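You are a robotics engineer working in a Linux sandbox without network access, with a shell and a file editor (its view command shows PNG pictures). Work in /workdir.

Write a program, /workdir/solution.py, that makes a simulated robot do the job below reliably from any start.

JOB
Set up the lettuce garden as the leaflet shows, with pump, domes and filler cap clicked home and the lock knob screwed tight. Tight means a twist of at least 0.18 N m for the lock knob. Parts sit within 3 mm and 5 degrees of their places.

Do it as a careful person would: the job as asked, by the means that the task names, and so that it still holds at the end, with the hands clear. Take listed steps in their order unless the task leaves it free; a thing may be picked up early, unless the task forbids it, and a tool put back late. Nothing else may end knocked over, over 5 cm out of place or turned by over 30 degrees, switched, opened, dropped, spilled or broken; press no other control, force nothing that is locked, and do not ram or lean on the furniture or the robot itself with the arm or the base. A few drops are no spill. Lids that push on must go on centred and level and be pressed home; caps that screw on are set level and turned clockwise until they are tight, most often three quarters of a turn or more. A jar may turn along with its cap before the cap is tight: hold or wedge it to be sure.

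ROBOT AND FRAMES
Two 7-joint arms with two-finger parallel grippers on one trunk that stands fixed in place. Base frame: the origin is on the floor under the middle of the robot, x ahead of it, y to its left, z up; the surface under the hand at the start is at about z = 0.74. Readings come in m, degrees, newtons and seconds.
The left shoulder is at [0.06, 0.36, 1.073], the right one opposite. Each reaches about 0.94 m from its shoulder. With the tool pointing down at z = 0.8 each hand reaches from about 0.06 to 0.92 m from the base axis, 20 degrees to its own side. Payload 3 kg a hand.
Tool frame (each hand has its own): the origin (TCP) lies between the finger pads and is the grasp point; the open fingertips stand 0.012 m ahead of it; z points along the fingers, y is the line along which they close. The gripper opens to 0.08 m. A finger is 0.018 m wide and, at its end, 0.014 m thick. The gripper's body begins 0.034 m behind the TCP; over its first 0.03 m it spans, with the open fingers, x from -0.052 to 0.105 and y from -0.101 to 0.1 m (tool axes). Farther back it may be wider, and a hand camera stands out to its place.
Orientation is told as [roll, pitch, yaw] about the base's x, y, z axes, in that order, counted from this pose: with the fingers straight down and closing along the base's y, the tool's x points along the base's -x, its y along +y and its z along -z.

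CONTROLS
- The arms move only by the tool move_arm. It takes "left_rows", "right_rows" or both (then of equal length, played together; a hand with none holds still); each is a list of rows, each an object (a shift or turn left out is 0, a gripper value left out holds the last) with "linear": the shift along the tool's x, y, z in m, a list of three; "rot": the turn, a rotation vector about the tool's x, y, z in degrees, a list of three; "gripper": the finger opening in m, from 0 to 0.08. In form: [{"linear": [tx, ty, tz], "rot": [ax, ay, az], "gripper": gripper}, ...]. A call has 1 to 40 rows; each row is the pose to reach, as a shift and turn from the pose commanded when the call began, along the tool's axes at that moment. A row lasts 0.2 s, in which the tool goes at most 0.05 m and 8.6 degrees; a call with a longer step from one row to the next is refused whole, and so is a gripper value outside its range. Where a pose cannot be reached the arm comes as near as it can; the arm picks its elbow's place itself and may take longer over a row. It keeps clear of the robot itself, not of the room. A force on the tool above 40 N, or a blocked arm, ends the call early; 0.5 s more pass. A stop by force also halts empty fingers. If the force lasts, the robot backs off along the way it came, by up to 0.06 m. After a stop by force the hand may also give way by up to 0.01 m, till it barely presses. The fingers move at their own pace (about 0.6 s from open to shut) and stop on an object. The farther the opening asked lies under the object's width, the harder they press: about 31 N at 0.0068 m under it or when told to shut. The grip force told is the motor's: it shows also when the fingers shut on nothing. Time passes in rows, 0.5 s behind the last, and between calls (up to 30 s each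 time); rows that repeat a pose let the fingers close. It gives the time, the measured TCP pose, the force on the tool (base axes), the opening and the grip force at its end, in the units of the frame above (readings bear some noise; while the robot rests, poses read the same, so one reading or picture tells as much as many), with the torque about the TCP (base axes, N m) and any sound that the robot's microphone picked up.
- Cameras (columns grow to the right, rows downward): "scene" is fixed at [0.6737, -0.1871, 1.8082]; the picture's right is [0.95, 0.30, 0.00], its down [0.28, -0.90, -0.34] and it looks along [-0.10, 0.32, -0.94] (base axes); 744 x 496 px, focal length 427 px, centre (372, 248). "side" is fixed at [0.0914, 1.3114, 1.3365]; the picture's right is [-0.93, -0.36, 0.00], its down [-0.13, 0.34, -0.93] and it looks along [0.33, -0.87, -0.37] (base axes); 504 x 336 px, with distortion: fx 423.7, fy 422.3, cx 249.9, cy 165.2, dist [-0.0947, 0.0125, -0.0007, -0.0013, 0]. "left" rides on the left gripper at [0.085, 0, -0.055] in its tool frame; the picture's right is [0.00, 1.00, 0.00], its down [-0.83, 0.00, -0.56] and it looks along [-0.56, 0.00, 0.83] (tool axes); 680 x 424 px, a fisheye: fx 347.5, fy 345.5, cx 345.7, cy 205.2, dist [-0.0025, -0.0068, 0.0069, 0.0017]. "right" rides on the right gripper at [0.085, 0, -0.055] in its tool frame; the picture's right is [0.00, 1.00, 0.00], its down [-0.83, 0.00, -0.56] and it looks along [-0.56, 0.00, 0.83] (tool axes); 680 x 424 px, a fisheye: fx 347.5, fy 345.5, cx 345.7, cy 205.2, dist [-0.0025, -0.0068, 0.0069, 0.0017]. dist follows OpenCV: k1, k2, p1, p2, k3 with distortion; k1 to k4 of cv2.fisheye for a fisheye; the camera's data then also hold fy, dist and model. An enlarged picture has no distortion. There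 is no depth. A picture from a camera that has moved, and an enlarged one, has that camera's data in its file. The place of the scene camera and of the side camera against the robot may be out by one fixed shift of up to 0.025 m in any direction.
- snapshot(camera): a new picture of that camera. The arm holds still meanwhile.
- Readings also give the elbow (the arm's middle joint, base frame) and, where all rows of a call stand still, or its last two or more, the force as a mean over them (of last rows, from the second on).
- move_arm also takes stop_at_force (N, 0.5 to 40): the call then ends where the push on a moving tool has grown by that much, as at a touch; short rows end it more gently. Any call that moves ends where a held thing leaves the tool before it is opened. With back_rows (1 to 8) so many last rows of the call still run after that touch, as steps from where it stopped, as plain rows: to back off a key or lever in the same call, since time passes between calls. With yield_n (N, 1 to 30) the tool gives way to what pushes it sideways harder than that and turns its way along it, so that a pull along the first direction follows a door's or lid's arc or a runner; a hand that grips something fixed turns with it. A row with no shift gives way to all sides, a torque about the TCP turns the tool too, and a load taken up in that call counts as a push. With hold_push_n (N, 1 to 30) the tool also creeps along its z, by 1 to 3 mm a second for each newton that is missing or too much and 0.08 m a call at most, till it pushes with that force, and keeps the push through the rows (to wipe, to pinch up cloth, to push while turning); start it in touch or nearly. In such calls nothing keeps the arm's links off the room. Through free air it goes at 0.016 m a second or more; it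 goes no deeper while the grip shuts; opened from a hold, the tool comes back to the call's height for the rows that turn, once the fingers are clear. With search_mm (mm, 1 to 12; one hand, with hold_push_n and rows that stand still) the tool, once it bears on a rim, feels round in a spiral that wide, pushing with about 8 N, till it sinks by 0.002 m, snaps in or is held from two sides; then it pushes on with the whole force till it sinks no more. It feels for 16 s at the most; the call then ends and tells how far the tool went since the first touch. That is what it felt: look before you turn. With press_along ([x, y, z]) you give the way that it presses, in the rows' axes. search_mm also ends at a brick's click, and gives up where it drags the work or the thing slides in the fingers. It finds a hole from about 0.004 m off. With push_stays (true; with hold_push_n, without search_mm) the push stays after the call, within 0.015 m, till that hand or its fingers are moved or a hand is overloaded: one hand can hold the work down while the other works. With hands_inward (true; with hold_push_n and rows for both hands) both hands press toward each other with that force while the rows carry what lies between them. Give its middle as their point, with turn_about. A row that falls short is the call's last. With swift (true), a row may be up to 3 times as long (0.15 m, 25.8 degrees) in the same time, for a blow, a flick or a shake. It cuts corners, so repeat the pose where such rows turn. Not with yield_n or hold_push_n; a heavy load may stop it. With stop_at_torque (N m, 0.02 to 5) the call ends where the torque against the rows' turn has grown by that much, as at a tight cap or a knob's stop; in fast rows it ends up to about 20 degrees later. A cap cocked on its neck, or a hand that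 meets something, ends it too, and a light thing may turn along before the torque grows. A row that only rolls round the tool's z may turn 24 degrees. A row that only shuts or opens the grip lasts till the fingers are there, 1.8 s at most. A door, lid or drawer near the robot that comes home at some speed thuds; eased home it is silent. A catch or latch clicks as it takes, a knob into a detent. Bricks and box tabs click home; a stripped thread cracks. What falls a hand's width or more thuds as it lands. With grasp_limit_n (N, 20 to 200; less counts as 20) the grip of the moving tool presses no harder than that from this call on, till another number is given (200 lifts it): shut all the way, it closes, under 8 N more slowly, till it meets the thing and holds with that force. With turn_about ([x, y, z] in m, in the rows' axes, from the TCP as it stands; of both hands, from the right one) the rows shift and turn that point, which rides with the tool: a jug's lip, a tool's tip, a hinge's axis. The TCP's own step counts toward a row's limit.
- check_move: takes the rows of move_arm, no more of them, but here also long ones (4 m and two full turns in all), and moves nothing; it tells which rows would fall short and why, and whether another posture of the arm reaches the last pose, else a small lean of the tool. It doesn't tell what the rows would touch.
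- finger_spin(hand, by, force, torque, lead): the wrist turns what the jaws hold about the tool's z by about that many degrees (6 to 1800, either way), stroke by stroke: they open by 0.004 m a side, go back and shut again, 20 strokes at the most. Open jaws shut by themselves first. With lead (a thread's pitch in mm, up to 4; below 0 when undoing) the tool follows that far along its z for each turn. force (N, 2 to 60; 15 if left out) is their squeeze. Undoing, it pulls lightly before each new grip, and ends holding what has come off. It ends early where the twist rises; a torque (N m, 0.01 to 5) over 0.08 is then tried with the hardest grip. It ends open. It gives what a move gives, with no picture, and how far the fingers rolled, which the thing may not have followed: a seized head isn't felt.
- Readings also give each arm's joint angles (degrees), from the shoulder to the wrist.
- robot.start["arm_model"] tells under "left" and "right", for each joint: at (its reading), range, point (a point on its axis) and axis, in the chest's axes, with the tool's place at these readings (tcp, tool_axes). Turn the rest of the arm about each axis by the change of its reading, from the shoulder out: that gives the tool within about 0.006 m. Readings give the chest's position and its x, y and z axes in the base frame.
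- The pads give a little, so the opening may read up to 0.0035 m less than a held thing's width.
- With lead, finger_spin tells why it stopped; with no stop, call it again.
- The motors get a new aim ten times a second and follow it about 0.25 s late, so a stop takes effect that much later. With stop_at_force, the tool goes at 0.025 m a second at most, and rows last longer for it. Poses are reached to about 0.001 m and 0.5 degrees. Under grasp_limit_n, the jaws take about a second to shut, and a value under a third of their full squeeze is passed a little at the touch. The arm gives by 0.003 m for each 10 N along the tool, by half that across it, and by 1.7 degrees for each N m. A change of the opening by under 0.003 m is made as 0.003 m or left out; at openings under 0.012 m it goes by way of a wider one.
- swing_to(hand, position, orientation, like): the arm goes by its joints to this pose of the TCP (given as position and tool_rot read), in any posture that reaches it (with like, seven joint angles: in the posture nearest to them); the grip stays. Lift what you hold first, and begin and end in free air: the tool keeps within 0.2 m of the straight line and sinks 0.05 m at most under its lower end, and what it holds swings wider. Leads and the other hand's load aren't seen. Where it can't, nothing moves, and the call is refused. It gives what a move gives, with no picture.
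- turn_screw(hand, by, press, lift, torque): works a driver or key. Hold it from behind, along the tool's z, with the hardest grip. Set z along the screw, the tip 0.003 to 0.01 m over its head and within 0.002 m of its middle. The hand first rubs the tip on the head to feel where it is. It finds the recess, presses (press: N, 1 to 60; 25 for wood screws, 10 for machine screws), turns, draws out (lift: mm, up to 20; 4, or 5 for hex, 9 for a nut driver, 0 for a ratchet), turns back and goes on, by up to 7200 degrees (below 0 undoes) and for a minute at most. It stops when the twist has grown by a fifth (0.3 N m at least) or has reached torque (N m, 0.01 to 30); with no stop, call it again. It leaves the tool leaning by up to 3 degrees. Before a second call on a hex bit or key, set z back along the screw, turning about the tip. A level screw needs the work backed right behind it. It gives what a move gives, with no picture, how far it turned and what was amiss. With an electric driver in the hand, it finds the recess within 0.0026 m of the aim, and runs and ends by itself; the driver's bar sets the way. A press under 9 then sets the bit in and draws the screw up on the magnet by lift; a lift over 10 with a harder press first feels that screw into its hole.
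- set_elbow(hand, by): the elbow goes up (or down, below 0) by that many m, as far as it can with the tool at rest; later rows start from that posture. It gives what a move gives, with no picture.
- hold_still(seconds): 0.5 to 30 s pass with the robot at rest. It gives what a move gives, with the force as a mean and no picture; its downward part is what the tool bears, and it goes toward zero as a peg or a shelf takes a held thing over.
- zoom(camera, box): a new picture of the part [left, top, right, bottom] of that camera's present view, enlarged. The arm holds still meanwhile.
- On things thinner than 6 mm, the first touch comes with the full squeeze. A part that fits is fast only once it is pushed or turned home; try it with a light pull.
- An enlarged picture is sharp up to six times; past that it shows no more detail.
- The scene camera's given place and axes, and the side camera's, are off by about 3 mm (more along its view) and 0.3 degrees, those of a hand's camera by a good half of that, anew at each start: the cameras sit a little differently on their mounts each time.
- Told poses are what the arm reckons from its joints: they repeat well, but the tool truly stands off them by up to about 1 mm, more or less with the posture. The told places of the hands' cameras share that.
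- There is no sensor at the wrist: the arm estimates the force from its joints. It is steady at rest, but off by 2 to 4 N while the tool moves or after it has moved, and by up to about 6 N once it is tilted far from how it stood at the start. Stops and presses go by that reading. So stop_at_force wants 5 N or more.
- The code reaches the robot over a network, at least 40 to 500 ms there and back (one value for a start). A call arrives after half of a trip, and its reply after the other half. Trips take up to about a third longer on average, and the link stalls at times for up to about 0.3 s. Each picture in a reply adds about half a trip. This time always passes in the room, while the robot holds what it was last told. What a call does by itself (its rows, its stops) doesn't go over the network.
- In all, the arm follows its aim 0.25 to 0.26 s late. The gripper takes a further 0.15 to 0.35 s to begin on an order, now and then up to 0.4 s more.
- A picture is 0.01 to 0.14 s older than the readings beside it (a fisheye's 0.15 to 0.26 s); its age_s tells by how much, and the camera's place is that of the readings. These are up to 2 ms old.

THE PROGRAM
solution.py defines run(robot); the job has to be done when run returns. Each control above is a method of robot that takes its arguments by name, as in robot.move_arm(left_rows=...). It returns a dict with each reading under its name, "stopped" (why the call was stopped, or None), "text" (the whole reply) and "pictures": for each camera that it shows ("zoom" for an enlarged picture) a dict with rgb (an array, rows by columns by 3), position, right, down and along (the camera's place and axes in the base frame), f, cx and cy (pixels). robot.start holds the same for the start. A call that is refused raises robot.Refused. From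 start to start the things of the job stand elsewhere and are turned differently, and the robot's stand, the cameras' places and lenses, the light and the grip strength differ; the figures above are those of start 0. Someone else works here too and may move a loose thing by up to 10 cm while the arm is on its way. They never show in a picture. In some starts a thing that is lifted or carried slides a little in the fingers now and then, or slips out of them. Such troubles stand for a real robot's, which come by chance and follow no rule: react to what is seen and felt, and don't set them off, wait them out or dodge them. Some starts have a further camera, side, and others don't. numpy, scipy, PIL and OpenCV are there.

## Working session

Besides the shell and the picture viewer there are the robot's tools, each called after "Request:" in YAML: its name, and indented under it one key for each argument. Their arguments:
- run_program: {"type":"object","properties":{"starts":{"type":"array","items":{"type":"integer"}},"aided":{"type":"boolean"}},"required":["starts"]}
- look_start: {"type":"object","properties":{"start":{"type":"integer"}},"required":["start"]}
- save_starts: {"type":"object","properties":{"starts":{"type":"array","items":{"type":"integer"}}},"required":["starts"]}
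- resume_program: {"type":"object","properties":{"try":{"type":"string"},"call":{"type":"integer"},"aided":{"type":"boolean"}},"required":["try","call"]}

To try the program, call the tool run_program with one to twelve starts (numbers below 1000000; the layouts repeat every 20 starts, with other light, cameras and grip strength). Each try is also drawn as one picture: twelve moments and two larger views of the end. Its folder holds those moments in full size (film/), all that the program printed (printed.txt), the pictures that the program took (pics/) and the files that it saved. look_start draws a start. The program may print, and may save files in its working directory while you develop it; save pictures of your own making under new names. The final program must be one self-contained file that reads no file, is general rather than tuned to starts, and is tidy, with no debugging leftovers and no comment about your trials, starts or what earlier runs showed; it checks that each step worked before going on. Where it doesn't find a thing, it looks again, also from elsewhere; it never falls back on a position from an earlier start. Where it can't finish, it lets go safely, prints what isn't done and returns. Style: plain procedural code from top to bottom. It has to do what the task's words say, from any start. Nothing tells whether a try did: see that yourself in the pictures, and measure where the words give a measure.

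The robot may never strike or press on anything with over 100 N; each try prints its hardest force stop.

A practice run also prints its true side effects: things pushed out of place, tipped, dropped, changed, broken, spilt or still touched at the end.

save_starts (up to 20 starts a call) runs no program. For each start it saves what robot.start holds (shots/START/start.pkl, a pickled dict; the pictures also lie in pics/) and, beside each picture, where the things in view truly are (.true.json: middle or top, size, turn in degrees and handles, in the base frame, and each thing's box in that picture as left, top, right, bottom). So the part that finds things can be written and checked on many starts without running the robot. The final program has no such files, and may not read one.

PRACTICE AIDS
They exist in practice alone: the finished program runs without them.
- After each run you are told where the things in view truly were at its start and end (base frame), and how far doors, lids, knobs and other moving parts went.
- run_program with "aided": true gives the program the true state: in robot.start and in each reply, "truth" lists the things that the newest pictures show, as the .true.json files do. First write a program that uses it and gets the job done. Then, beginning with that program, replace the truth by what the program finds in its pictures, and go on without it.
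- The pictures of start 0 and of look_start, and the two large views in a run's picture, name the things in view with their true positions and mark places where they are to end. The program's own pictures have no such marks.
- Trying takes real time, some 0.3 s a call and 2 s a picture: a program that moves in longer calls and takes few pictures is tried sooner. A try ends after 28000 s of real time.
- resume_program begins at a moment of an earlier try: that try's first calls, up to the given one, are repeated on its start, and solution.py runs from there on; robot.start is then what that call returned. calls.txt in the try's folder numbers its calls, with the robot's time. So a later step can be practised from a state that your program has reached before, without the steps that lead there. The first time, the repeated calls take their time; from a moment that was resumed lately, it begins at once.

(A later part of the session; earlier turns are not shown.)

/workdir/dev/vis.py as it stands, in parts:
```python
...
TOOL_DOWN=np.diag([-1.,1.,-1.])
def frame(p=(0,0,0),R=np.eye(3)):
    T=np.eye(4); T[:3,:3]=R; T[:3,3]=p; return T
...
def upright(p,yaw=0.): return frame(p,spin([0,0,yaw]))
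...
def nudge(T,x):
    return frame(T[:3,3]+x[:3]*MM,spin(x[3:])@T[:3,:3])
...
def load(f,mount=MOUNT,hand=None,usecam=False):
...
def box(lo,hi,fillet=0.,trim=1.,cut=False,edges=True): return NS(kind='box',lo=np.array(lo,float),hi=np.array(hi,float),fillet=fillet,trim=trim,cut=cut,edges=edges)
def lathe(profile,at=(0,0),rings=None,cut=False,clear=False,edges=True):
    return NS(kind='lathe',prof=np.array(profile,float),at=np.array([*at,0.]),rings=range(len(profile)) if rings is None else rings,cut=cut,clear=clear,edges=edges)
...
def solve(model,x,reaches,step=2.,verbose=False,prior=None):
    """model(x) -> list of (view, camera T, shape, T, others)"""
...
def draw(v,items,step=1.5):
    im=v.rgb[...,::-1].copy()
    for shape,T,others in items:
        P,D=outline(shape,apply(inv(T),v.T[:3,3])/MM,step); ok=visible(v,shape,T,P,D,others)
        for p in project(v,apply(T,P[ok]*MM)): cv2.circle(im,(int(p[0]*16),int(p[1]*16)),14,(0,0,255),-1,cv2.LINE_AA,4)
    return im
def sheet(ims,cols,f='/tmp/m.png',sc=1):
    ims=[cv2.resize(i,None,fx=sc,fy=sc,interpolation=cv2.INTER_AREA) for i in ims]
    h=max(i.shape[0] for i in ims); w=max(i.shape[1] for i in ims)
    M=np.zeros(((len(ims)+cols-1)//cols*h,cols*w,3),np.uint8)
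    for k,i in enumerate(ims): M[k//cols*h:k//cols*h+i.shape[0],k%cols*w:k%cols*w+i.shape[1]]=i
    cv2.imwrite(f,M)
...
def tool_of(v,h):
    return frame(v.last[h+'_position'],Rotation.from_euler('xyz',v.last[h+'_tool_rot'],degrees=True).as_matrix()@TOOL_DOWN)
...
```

View /tmp/m.png

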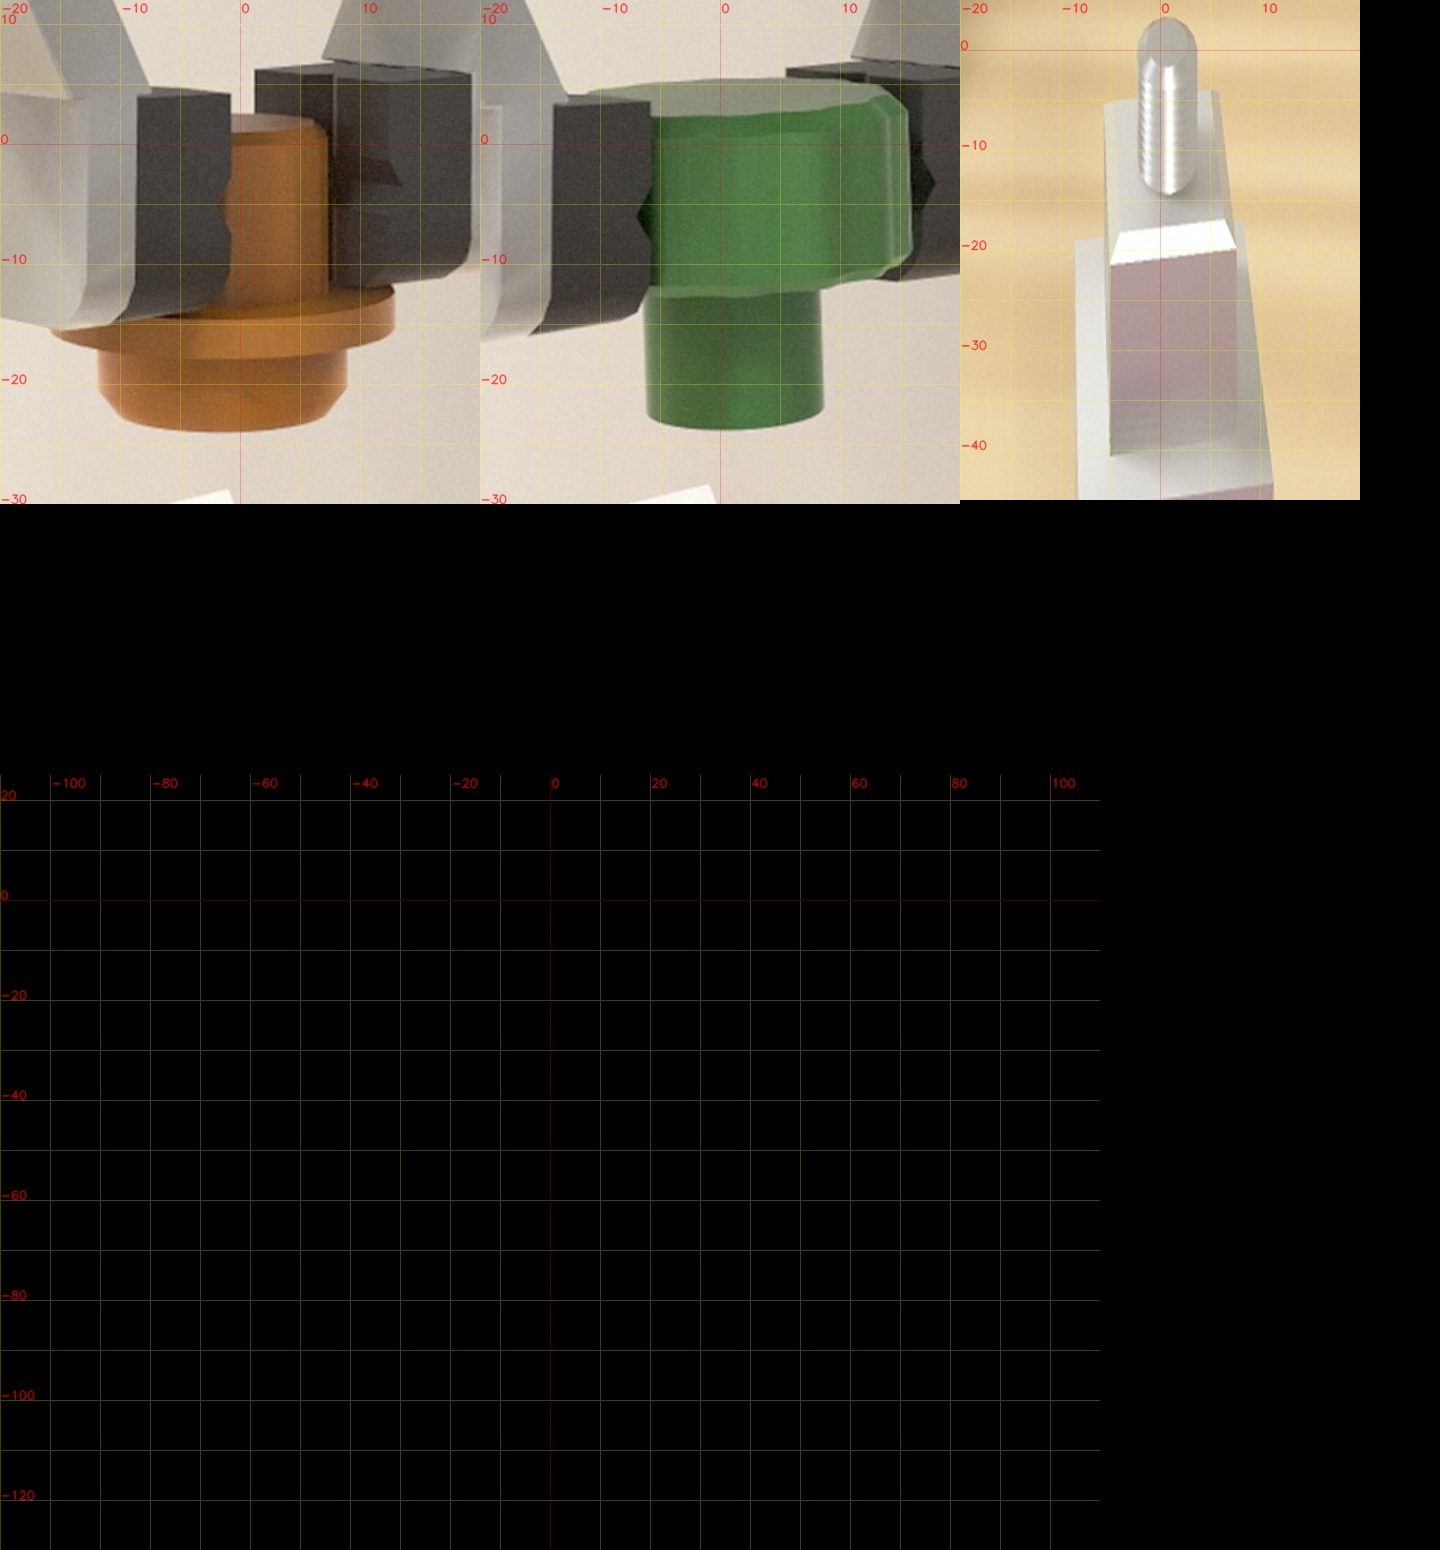

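```bash
cd /workdir; cat > /tmp/a.py <<'EOF'
import sys; sys.path.insert(0,'/workdir/dev')
from vis import *
r10='runs/010_start4'; r9='runs/009_start4'
M={r:pickle.load(open(r+'/mounts.pkl','rb')) for r in(r9,r10)}
def fingers(w):
    return [b for k in(-1,1) for b in(box([-10,min(k*w/2,k*(w/2+15)),-7],[10,max(k*w/2,k*(w/2+15)),12]),box([-11,min(k*(w/2+7),k*(w/2+28)),-40],[11,max(k*(w/2+7),k*(w/2+28)),-6]))]
parts=dict(
 basket=(lambda q:[lathe([(q[0],0),(q[1],q[2]),(q[3],q[2]+.01),(q[3],q[4]),(q[5],q[4]+.01),(q[5],q[6])],rings=[0,2,3,5]),lathe([(9,3),(q[7],q[6]),(q[7],q[6]+3)],rings=[1],cut=True)],[12,15,41,19,52,15.2,55,12],[.512,.251,.744],'left',r9,.797),
 plug=(lambda q:[lathe([(q[0],0),(q[1],3),(q[2],q[3])],rings=[0,2])],[7.2,8.6,11,55],[.453,.251,.744],'left',r9,.797),
 gauge=(lambda q:[lathe([(4,0),(q[0],3),(q[0],q[1]),(q[2],q[1]+.01),(q[2],q[3]),(q[4],q[3]+.01),(q[4],q[5]),(q[6],q[7])],rings=[3,4,7])],[5.7,56,9.5,59,7,81,5,83],[.575,.175,.744],'left',r9,.82),
 pump=(lambda q:[box([-q[0],-q[1],0],[q[0],q[1],q[2]],fillet=q[3]),lathe([(q[4],38),(q[4],q[5])],rings=[1])],[18,13,38,2.5,4.2,48],[.64,.175,.744],'left',r9,.790),
 dome=(lambda q:[lathe([(q[0],0),(q[0],q[1])]+[(q[0]*np.cos(a),q[1]+q[2]*np.sin(a)) for a in np.radians([15,30,45,60,75,88])],rings=[0],clear=True),lathe([(q[3],0),(q[3],q[4])],rings=[0,1],clear=True)],[18,23,13,15.4,23],[.44,-.274,.744],'right',r9,.768),
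 cap=(lambda q:[lathe([(q[0],0),(q[1],2),(q[1],q[2]),(q[3],q[2]+.01),(q[3],q[4]),(q[5],q[4]+.01),(q[5],q[6]-1),(q[5]-1,q[6])],rings=[0,3,4,7])],[8.5,10.4,6,14.5,9,8,24],[.5126,-.421,.744],'right',r10,.766),
 knob=(lambda q:[lathe([(q[0],0),(q[0],q[1]),(q[2],q[1]+.01),(q[2],q[3]-1),(q[2]-1,q[3])],rings=[0,2,4])],[7.4,12,14.8,26],[.5738,-.4146,.744],'right',r10,.766),
 post=(lambda q:[box([-q[0],-q[0],0],[q[0],q[0],q[1]]),box([-q[2],-q[2],190],[q[2],q[2],q[3]]),lathe([(q[4],215),(q[4],q[5])],rings=[1])],[9,200,6,218,3,230.5],[.637,-.41,.744],'right',None,0))
ims=[]
for n,(fn,q,p,h,rs,zg) in parts.items():
    o='left' if h=='right' else 'right'; q=np.array(q,float)
    V=[load(f'{r10}/tray_{n}_{j}.pkl',M[r10][h],h) for j in range(3)]
    T0=upright(p,-90 if h=='left' else -85)
    E=[]
    if rs:
        for f,hh in ((f'own_{n}_0',h),(f'show_{n}_0',o)):
            v=load(f'{rs}/{f}.pkl',M[rs][hh],hh); Tt=tool_of(v,h)
            E.append((v,Tt@frame([0,0,zg-.744],TOOL_DOWN)@upright([0,0,0],-90),[(fingers(v.last[h+'_grip_width']*1000),Tt)]))
    def model(x):
        s=fn(x[12:]); return [(v,v.T,s,nudge(T0,np.r_[x[:3],0,0,0]),()) for v in V]+[(v,v.T,s,nudge(T,np.r_[x[3+3*i:6+3*i],0,x[9+i],0]),oc) for i,(v,T,oc) in enumerate(E)]
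    x=np.r_[np.zeros(12),q]
    x,m,sd=solve(model,x,[30,20,12],prior=[2,2,.01]+[1,1,1]*2+[.2]*3+[.02]*len(q),step=.93)
    x,m,sd=solve(model,x,[14,10,6,4,3],prior=[2,2,.01]+[1,1,1]*2+[.2]*3+[1]*len(q),step=.93)
    print(n,x[:11],'\n    ',x[12:],round(m,2))
    it=model(x); ims+=[draw(v,[(s,T,oc)],1) for v,_,s,T,oc in (it[2],it[min(3,len(it)-2)])]
sheet(ims,4,sc=.65)
EOF
python3 /tmp/a.py
```

```text
basket [-0.05  0.03  0.   -0.34  0.09 -0.56 -0.03 -1.13  0.03 -0.29 -0.38] 
     [11.9  15.01 40.04 19.01 52.08 15.02 55.08 12.14] 0.49
plug [ 0.17  0.06 -0.    0.03 -0.12  0.53  0.34 -2.17  0.67 -0.18 -0.18] 
     [ 7.37  8.61 11.38 54.55] 0.55
gauge [-0.15  0.22 -0.02 -0.76  0.03 -0.61 -0.37 -2.35 -0.11  0.24  0.  ] 
     [ 5.82 55.23  9.45 58.29  7.06 80.33  5.   83.35] 0.36
pump [-0.1   0.06  0.01 -0.5   0.14 -0.43 -0.52 -1.72  0.06 -0.27 -0.28] 
     [17.91 12.91 37.96  2.86  4.01 48.07] 0.37
dome [ 0.83  0.54  0.04  0.84  0.47 -0.8  -0.18  0.48  0.83 -1.89 -0.14] 
     [18.24 23.7  12.17 15.71 23.73] 0.81
cap [ 0.23 -0.43  0.03 -4.58  0.75  4.03  0.29  1.71  0.04 -0.24  0.46] 
     [ 8.72 10.31  6.91 14.54  9.93  8.86 23.88] 0.5
knob [ 0.74 -1.31  0.01 -0.43 -0.39  0.85 -2.67  0.88  0.35  0.89 -0.11] 
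     [ 7.27 12.12 14.63 26.22] 1.3
post [-0.22 -0.74  0.01  0.    0.    0.    0.    0.    0.    0.    0.  ] 
     [  9.04 200.1    6.05 218.47   2.99 230.26] 0.45
```

View /tmp/m.png

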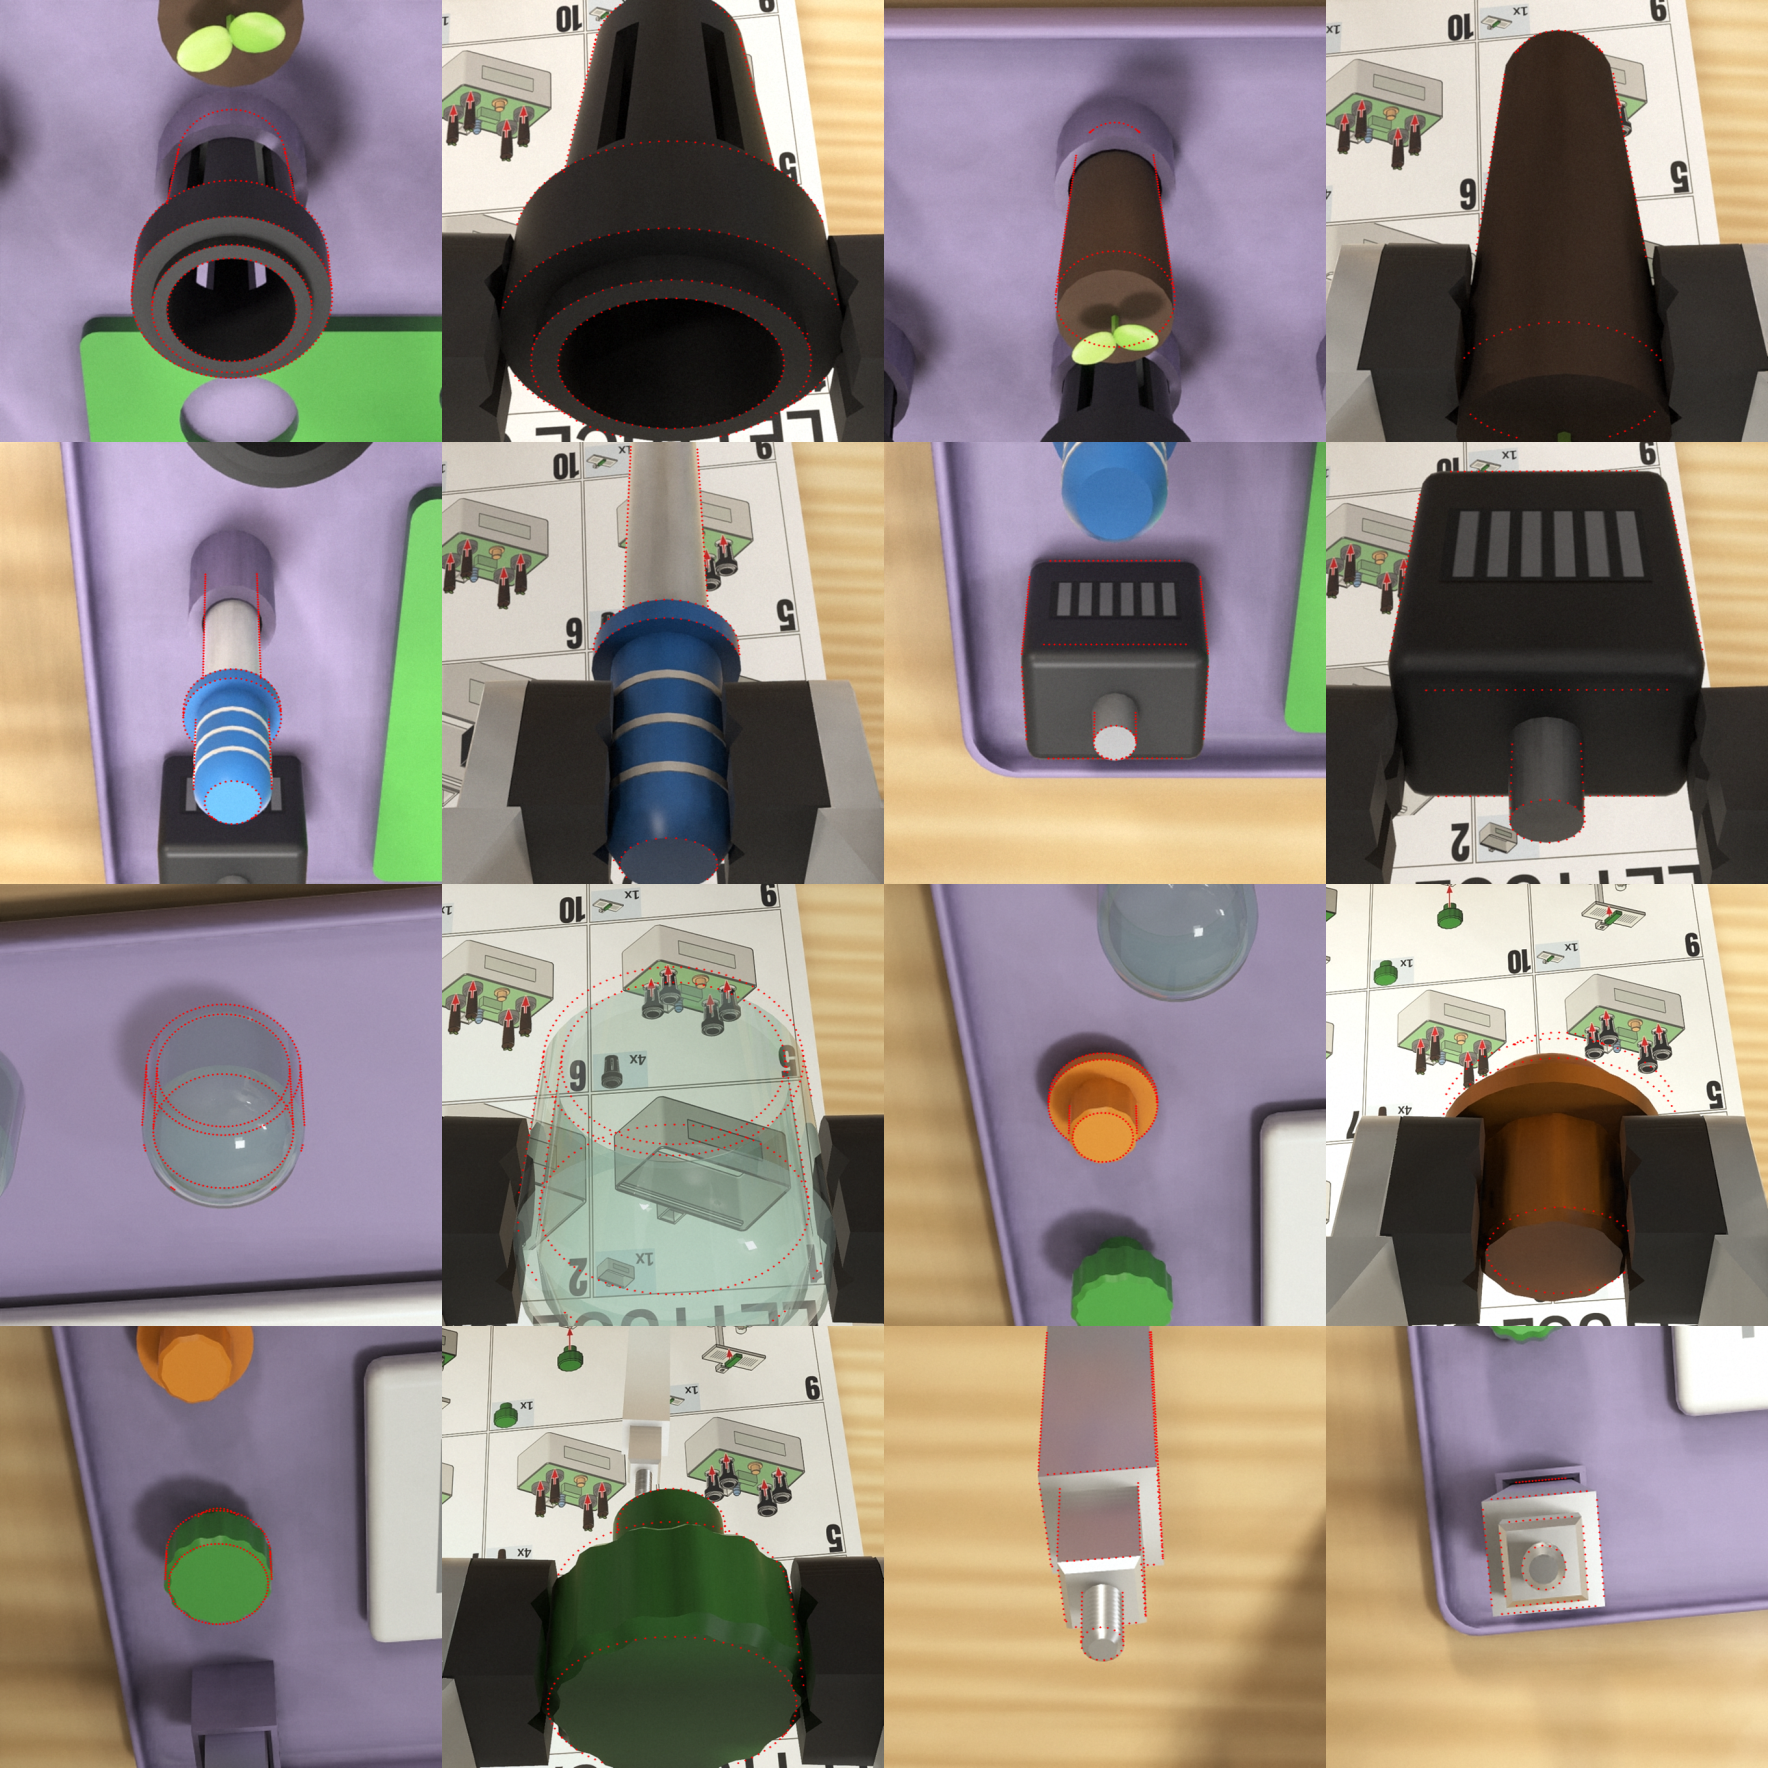

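```bash
cd /workdir; ls; ls dev runs; cat dev/vis.py
```

```text
dev
pics
runs
shots
solution.py
start0
dev:
cal1.py
cal2.py
cal3.pkl
cal3.py
cal4.py
cal5.py
lib0.py
mont.py
vis.py

runs:
002_start3
003_start4
004_start0
005_start0
006_start0
007_start2
008_start13
008_start22
008_start4
008_start7
009_start4
010_start4
import numpy as np, cv2, pickle
from types import SimpleNamespace as NS
from scipy.spatial.transform import Rotation
MM=1e-3
TOOL_DOWN=np.diag([-1.,1.,-1.])
def frame(p=(0,0,0),R=np.eye(3)):
    T=np.eye(4); T[:3,:3]=R; T[:3,3]=p; return T
def spin(v): return Rotation.from_rotvec(v,degrees=True).as_matrix()
def upright(p,yaw=0.): return frame(p,spin([0,0,yaw]))
def apply(T,P): return np.asarray(P)@T[:3,:3].T+T[:3,3]
inv=np.linalg.inv
_a=np.radians(34.2)
MOUNT=frame([0.085,0,-0.055],np.array([[0,1,0],[-np.cos(_a),0,-np.sin(_a)],[-np.sin(_a),0,np.cos(_a)]]).T)
def nudge(T,x):
    return frame(T[:3,3]+x[:3]*MM,spin(x[3:])@T[:3,:3])
def unit(v): return v/np.maximum(np.linalg.norm(v,axis=-1,keepdims=True),1e-12)
def load(f,mount=MOUNT,hand=None,usecam=False):
    d=pickle.load(open(f,'rb')); pic=d['pic']; L=d['last']
    if hand is None:
        hand=min(('left','right'),key=lambda h:np.linalg.norm(np.array(L[h+'_position'])-pic['position']))
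    Rc=Rotation.from_matrix(np.array([pic['right'],pic['down'],pic['along']]).T).as_matrix()
    tool=frame(L[hand+'_position'],Rc@MOUNT[:3,:3].T)
    if usecam: tool=frame(pic['position'],Rc)@inv(MOUNT)
    v=NS(rgb=pic['rgb'],f=pic['f'],c=np.array([pic['cx'],pic['cy']]),tool=tool,T=tool@mount,hand=hand,width=L[hand+'_grip_width'],name=f,last=L)
    v.img=cv2.GaussianBlur(pic['rgb'].astype(np.float32),(0,0),0.8)
    return v
def project(v,P,T=None):
    q=apply(inv(v.T if T is None else T),P)
    return q[...,:2]/q[...,2:]*v.f+v.c
def ray(v,uv):
    uv=np.asarray(uv,float)
    return unit(np.concatenate([(uv-v.c)/v.f,np.ones(uv.shape[:-1]+(1,))],-1)@v.T[:3,:3].T)
def on_plane(v,uv,z):
    d=ray(v,uv); return v.T[:3,3]+d*((z-v.T[2,3])/d[...,2])[...,None]

# shapes in mm
def box(lo,hi,fillet=0.,trim=1.,cut=False,edges=True): return NS(kind='box',lo=np.array(lo,float),hi=np.array(hi,float),fillet=fillet,trim=trim,cut=cut,edges=edges)
def lathe(profile,at=(0,0),rings=None,cut=False,clear=False,edges=True):
    return NS(kind='lathe',prof=np.array(profile,float),at=np.array([*at,0.]),rings=range(len(profile)) if rings is None else rings,cut=cut,clear=clear,edges=edges)
def line(a,b): return NS(kind='line',a=np.array(a,float),b=np.array(b,float),edges=True)
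def depth_in(shape,P):
    out=np.full(P.shape[:-1],-9.)
    for s in shape:
        if s.kind=='box':
            q=np.abs(P-(s.lo+s.hi)/2)-((s.hi-s.lo)/2-s.fillet)
            d=s.fillet-np.linalg.norm(np.maximum(q,0),axis=-1)-np.minimum(q.max(-1),0)
        elif s.kind=='lathe' and not s.clear:
            r,z=s.prof.T
            d=np.minimum(np.interp(P[...,2],z,r)-np.hypot(P[...,0]-s.at[0],P[...,1]-s.at[1]),np.minimum(P[...,2]-z[0],z[-1]-P[...,2])+(9 if s.cut else 0)*0)
        else: continue
        out=np.minimum(out,-d) if s.cut else np.maximum(out,d)
    return out
def along(a,b,step,trim=0.):
    L=np.linalg.norm(b-a); n=max(2,int((L-2*trim)/step))
    t=(trim+(L-2*trim)*(np.arange(n)+.5)/n)/L
    return a+t[:,None]*(b-a),np.tile((b-a)/L,(n,1))
def outline(shape,eye,step):
    parts=[]
    for s in shape:
        if not s.edges: continue
        if s.kind=='line': parts.append(along(s.a,s.b,step))
        elif s.kind=='box':
            lo,hi=s.lo+s.fillet,s.hi-s.fillet
            for i in range(3):
                j,k=(i+1)%3,(i+2)%3
                if hi[i]-lo[i]<2*s.trim+2: continue
                for u in (lo,hi):
                    for w in (lo,hi):
                        a,b=lo.copy(),hi.copy(); a[j]=b[j]=u[j]; a[k]=b[k]=w[k]
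                        P,D=along(a,b,step,s.trim)
                        if s.fillet:
                            n=unit(np.cross(D,eye-P))*s.fillet
                            parts+=[(P+n,D),(P-n,D)]
                        else: parts.append((P,D))
        else:
            for i in s.rings:
                r,z=s.prof[i]; n=max(12,int(6.28*r/step)); a=(np.arange(n)+.5)*2*np.pi/n
                parts.append((s.at+np.c_[r*np.cos(a),r*np.sin(a),np.full(n,z)],np.c_[-np.sin(a),np.cos(a),np.zeros(n)]))
            e=eye-s.at
            for a,b in zip(s.prof[:-1],s.prof[1:]):
                if s.cut or np.linalg.norm(b-a)<1 or b[1]-a[1]<0.3: continue
                Q,D=along(a,b,step)
                c=(Q[:,0]*D[:,1]-(Q[:,1]-e[2])*D[:,0])/(D[:,1]*max(np.hypot(e[0],e[1]),1e-6))
                for sign in (1,-1):
                    ph=np.arctan2(e[1],e[0])+sign*np.arccos(np.clip(c,-1,1)); cs=np.c_[np.cos(ph),np.sin(ph)]
                    P=s.at+np.c_[Q[:,:1]*cs,Q[:,1]]; P[np.abs(c)>=1]=np.nan
                    parts.append((P,np.c_[D[:,:1]*cs,D[:,1]]))
    return np.vstack([p for p,d in parts]),np.vstack([d for p,d in parts])
RAY=np.r_[np.arange(1,10,1.),np.arange(10,60,2.),np.arange(60,130,4.)]
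def visible(v,shape,T,P,D,others=()):
    W=apply(T,np.nan_to_num(P)*MM); uv=project(v,W)
    h,w=v.rgb.shape[:2]
    ok=~np.isnan(P[:,0])&(uv[:,0]>6)&(uv[:,1]>6)&(uv[:,0]<w-7)&(uv[:,1]<h-7)
    d=unit(v.T[:3,3]-W)
    ok&=np.abs((d*(D@T[:3,:3].T)).sum(1))<0.97
    for sh,To,margin in [(shape,T,-0.12),*[(a,b,0.6) for a,b in others]]:
        pts=W[ok,None]+d[ok,None]*RAY[:,None]*MM
        ok[ok]=depth_in(sh,apply(inv(To),pts)/MM).max(1)<-margin
    return ok
def profiles(v,W,Dw,reach):
    uv=project(v,W); t=unit(project(v,W+Dw*1e-4)-uv); n=np.c_[-t[:,1],t[:,0]]
    s=np.arange(-reach-2,reach+3,dtype=float)
    acc=0
    for k in (-4,-2,0,2,4):
        g=(uv+t*k)[:,None]+n[:,None]*s[None,:,None]
        acc=acc+cv2.remap(v.img,g[...,0].astype(np.float32),g[...,1].astype(np.float32),cv2.INTER_LINEAR,borderMode=cv2.BORDER_REPLICATE)/5
    return uv,n,np.linalg.norm(acc[:,2:]-acc[:,:-2],axis=2)/2
def edges(v,W,Dw,reach):
    uv,n,g=profiles(v,W,Dw,reach)
    s=np.arange(-reach,reach+1); m=g[:,1:-1]
    peak=(m>=g[:,:-2])&(m>g[:,2:])
    sc=peak*m/(m+6)*np.exp(-.5*(s/(reach*.7))**2)
    i=sc.argmax(1); r=np.arange(len(i))
    a,b,c=g[r,i],g[r,i+1],g[r,i+2]
    off=s[i]+np.clip(.5*(a-c)/np.minimum(a-2*b+c,-1e-6),-.5,.5)
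    w=np.where(sc[r,i]>0,b*b/(b*b+6),0)
    return uv+n*off[:,None],n,w
def solve(model,x,reaches,step=2.,verbose=False,prior=None):
    """model(x) -> list of (view, camera T, shape, T, others)"""
    x=np.array(x,float); x0=x.copy()
    for reach in reaches:
        obs=[]
        for v,Tc,shape,T,others in model(x):
            v.T=Tc; eye=apply(inv(T),Tc[:3,3])/MM
            P,D=outline(shape,eye,step); ok=visible(v,shape,T,P,D,others)
            obs.append((ok,len(P),*edges(v,apply(T,P[ok]*MM),D[ok]@T[:3,:3].T,reach)) if ok.any() else None)
        def res(x):
            out=[]
            for (v,Tc,shape,T,others),o in zip(model(x),obs):
                if o is None: continue
                ok,N,uv,n,w=o
                P,D=outline(shape,apply(inv(T),Tc[:3,3])/MM,step)
                if len(P)!=N: return None
                out.append(((project(v,apply(T,np.nan_to_num(P[ok])*MM),Tc)-uv)*n).sum(1))
            return np.concatenate(out)
        w=np.concatenate([o[4] for o in obs if o is not None]); r=res(x); J=[]
        for i in range(len(x)):
            for e in (1e-3,-1e-3):
                d=np.zeros(len(x)); d[i]=e; r2=res(x+d)
                if r2 is not None: break
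            J.append((r2-r)/e)
        J=np.array(J).T; dx=np.zeros(len(x)); L=np.eye(len(x))*1e-2 if prior is None else np.diag(1/np.array(prior,float)**2)
        for it in range(8):
            e=r+J@dx; k=w/(1+(e/max(.7,reach/4))**2)**2
            dx=-np.linalg.solve(J.T@(J*k[:,None])+L,J.T@(k*r)+L@(x-x0))
        x=x+dx; e=r+J@dx
        if verbose: print(reach,len(r),'med',np.median(np.abs(e)).round(2),'inl',(w*(np.abs(e)<1)).mean().round(2))
    return x,np.median(np.abs(e)),np.sqrt(np.diag(inv(J.T@(J*k[:,None])+L)))*.5
def draw(v,items,step=1.5):
    im=v.rgb[...,::-1].copy()
    for shape,T,others in items:
        P,D=outline(shape,apply(inv(T),v.T[:3,3])/MM,step); ok=visible(v,shape,T,P,D,others)
        for p in project(v,apply(T,P[ok]*MM)): cv2.circle(im,(int(p[0]*16),int(p[1]*16)),14,(0,0,255),-1,cv2.LINE_AA,4)
    return im
def sheet(ims,cols,f='/tmp/m.png',sc=1):
    ims=[cv2.resize(i,None,fx=sc,fy=sc,interpolation=cv2.INTER_AREA) for i in ims]
    h=max(i.shape[0] for i in ims); w=max(i.shape[1] for i in ims)
    M=np.zeros(((len(ims)+cols-1)//cols*h,cols*w,3),np.uint8)
    for k,i in enumerate(ims): M[k//cols*h:k//cols*h+i.shape[0],k%cols*w:k%cols*w+i.shape[1]]=i
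    cv2.imwrite(f,M)
def deck_shape(q=[101.5,56.5,62,27,15.4,36,6.12,-36,10.8,6]):
    a,b,hx,hy,hr,gy,gr,cy,cr,t=q
    s=[box([-a,-b,-t],[a,b,0],trim=6)]
    for x,y,r in [(hx,hy,hr),(-hx,hy,hr),(hx,-hy,hr),(-hx,-hy,hr),(0,gy,gr),(0,cy,cr)]:
        s.append(lathe([(r,-t-2),(r,-t),(r,0),(r,2)],(x,y),rings=[1,2],cut=True))
    s.append(box([-22,-6,0],[22,6,22],edges=False))
    return s
def calib(run,h,n=5):
    tr=[t for t in pickle.load(open(run+'/truth.pkl','rb')) if t['name']=='grow deck'][0]
    T0=upright([*tr['centre'][:2],0.75],tr['yaw'])
    V=[load(f'{run}/deck_{h}_{i}.pkl',hand=h) for i in range(n)]
    s=deck_shape()
    def model(x):
        T=nudge(T0,x[:6]); M=nudge(MOUNT,x[6:12])
        return [(v,v.tool@M,s,T,()) for v in V]
    x,m,sd=solve(model,np.zeros(12),[20,14,8,5,3,3],prior=[5,5,1,.1,.1,1]+[2,2,2,.2,.2,.2],step=2.13)
    print(h,x.round(2),m)
    return nudge(MOUNT,x[6:])
def rectify(v,O,ex,ey,xr,yr,k=8,grid=5,gamma=0.7):
    xs=np.arange(xr[0],xr[1],1/k); ys=np.arange(yr[1],yr[0],-1/k)
    P=np.array(O)+(xs[None,:,None]*np.array(ex)+ys[:,None,None]*np.array(ey))*MM
    uv=project(v,P).astype(np.float32)
    im=cv2.remap(((v.rgb[...,::-1]/255.)**gamma*255).astype(np.uint8),uv[...,0],uv[...,1],cv2.INTER_CUBIC)
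    ov=im.copy()
    for x in range(int(np.ceil(xr[0]/grid))*grid,xr[1],grid):
        u=int((x-xr[0])*k); cv2.line(ov,(u,0),(u,9999),(0,255,255) if x else (0,0,255),1)
        if x%(2*grid)==0: cv2.putText(im,str(x),(u+1,12),0,.4,(0,0,255),1,cv2.LINE_AA)
    for y in range(int(np.ceil(yr[0]/grid))*grid,yr[1],grid):
        u=int((yr[1]-y)*k); cv2.line(ov,(0,u),(9999,u),(0,255,255) if y else (0,0,255),1)
        if y%(2*grid)==0: cv2.putText(im,str(y),(0,u-1),0,.4,(0,0,255),1,cv2.LINE_AA)
    return cv2.addWeighted(im,.75,ov,.25,0)
def tool_of(v,h):
    return frame(v.last[h+'_position'],Rotation.from_euler('xyz',v.last[h+'_tool_rot'],degrees=True).as_matrix()@TOOL_DOWN)
np.set_printoptions(precision=2,suppress=True,linewidth=170)
```

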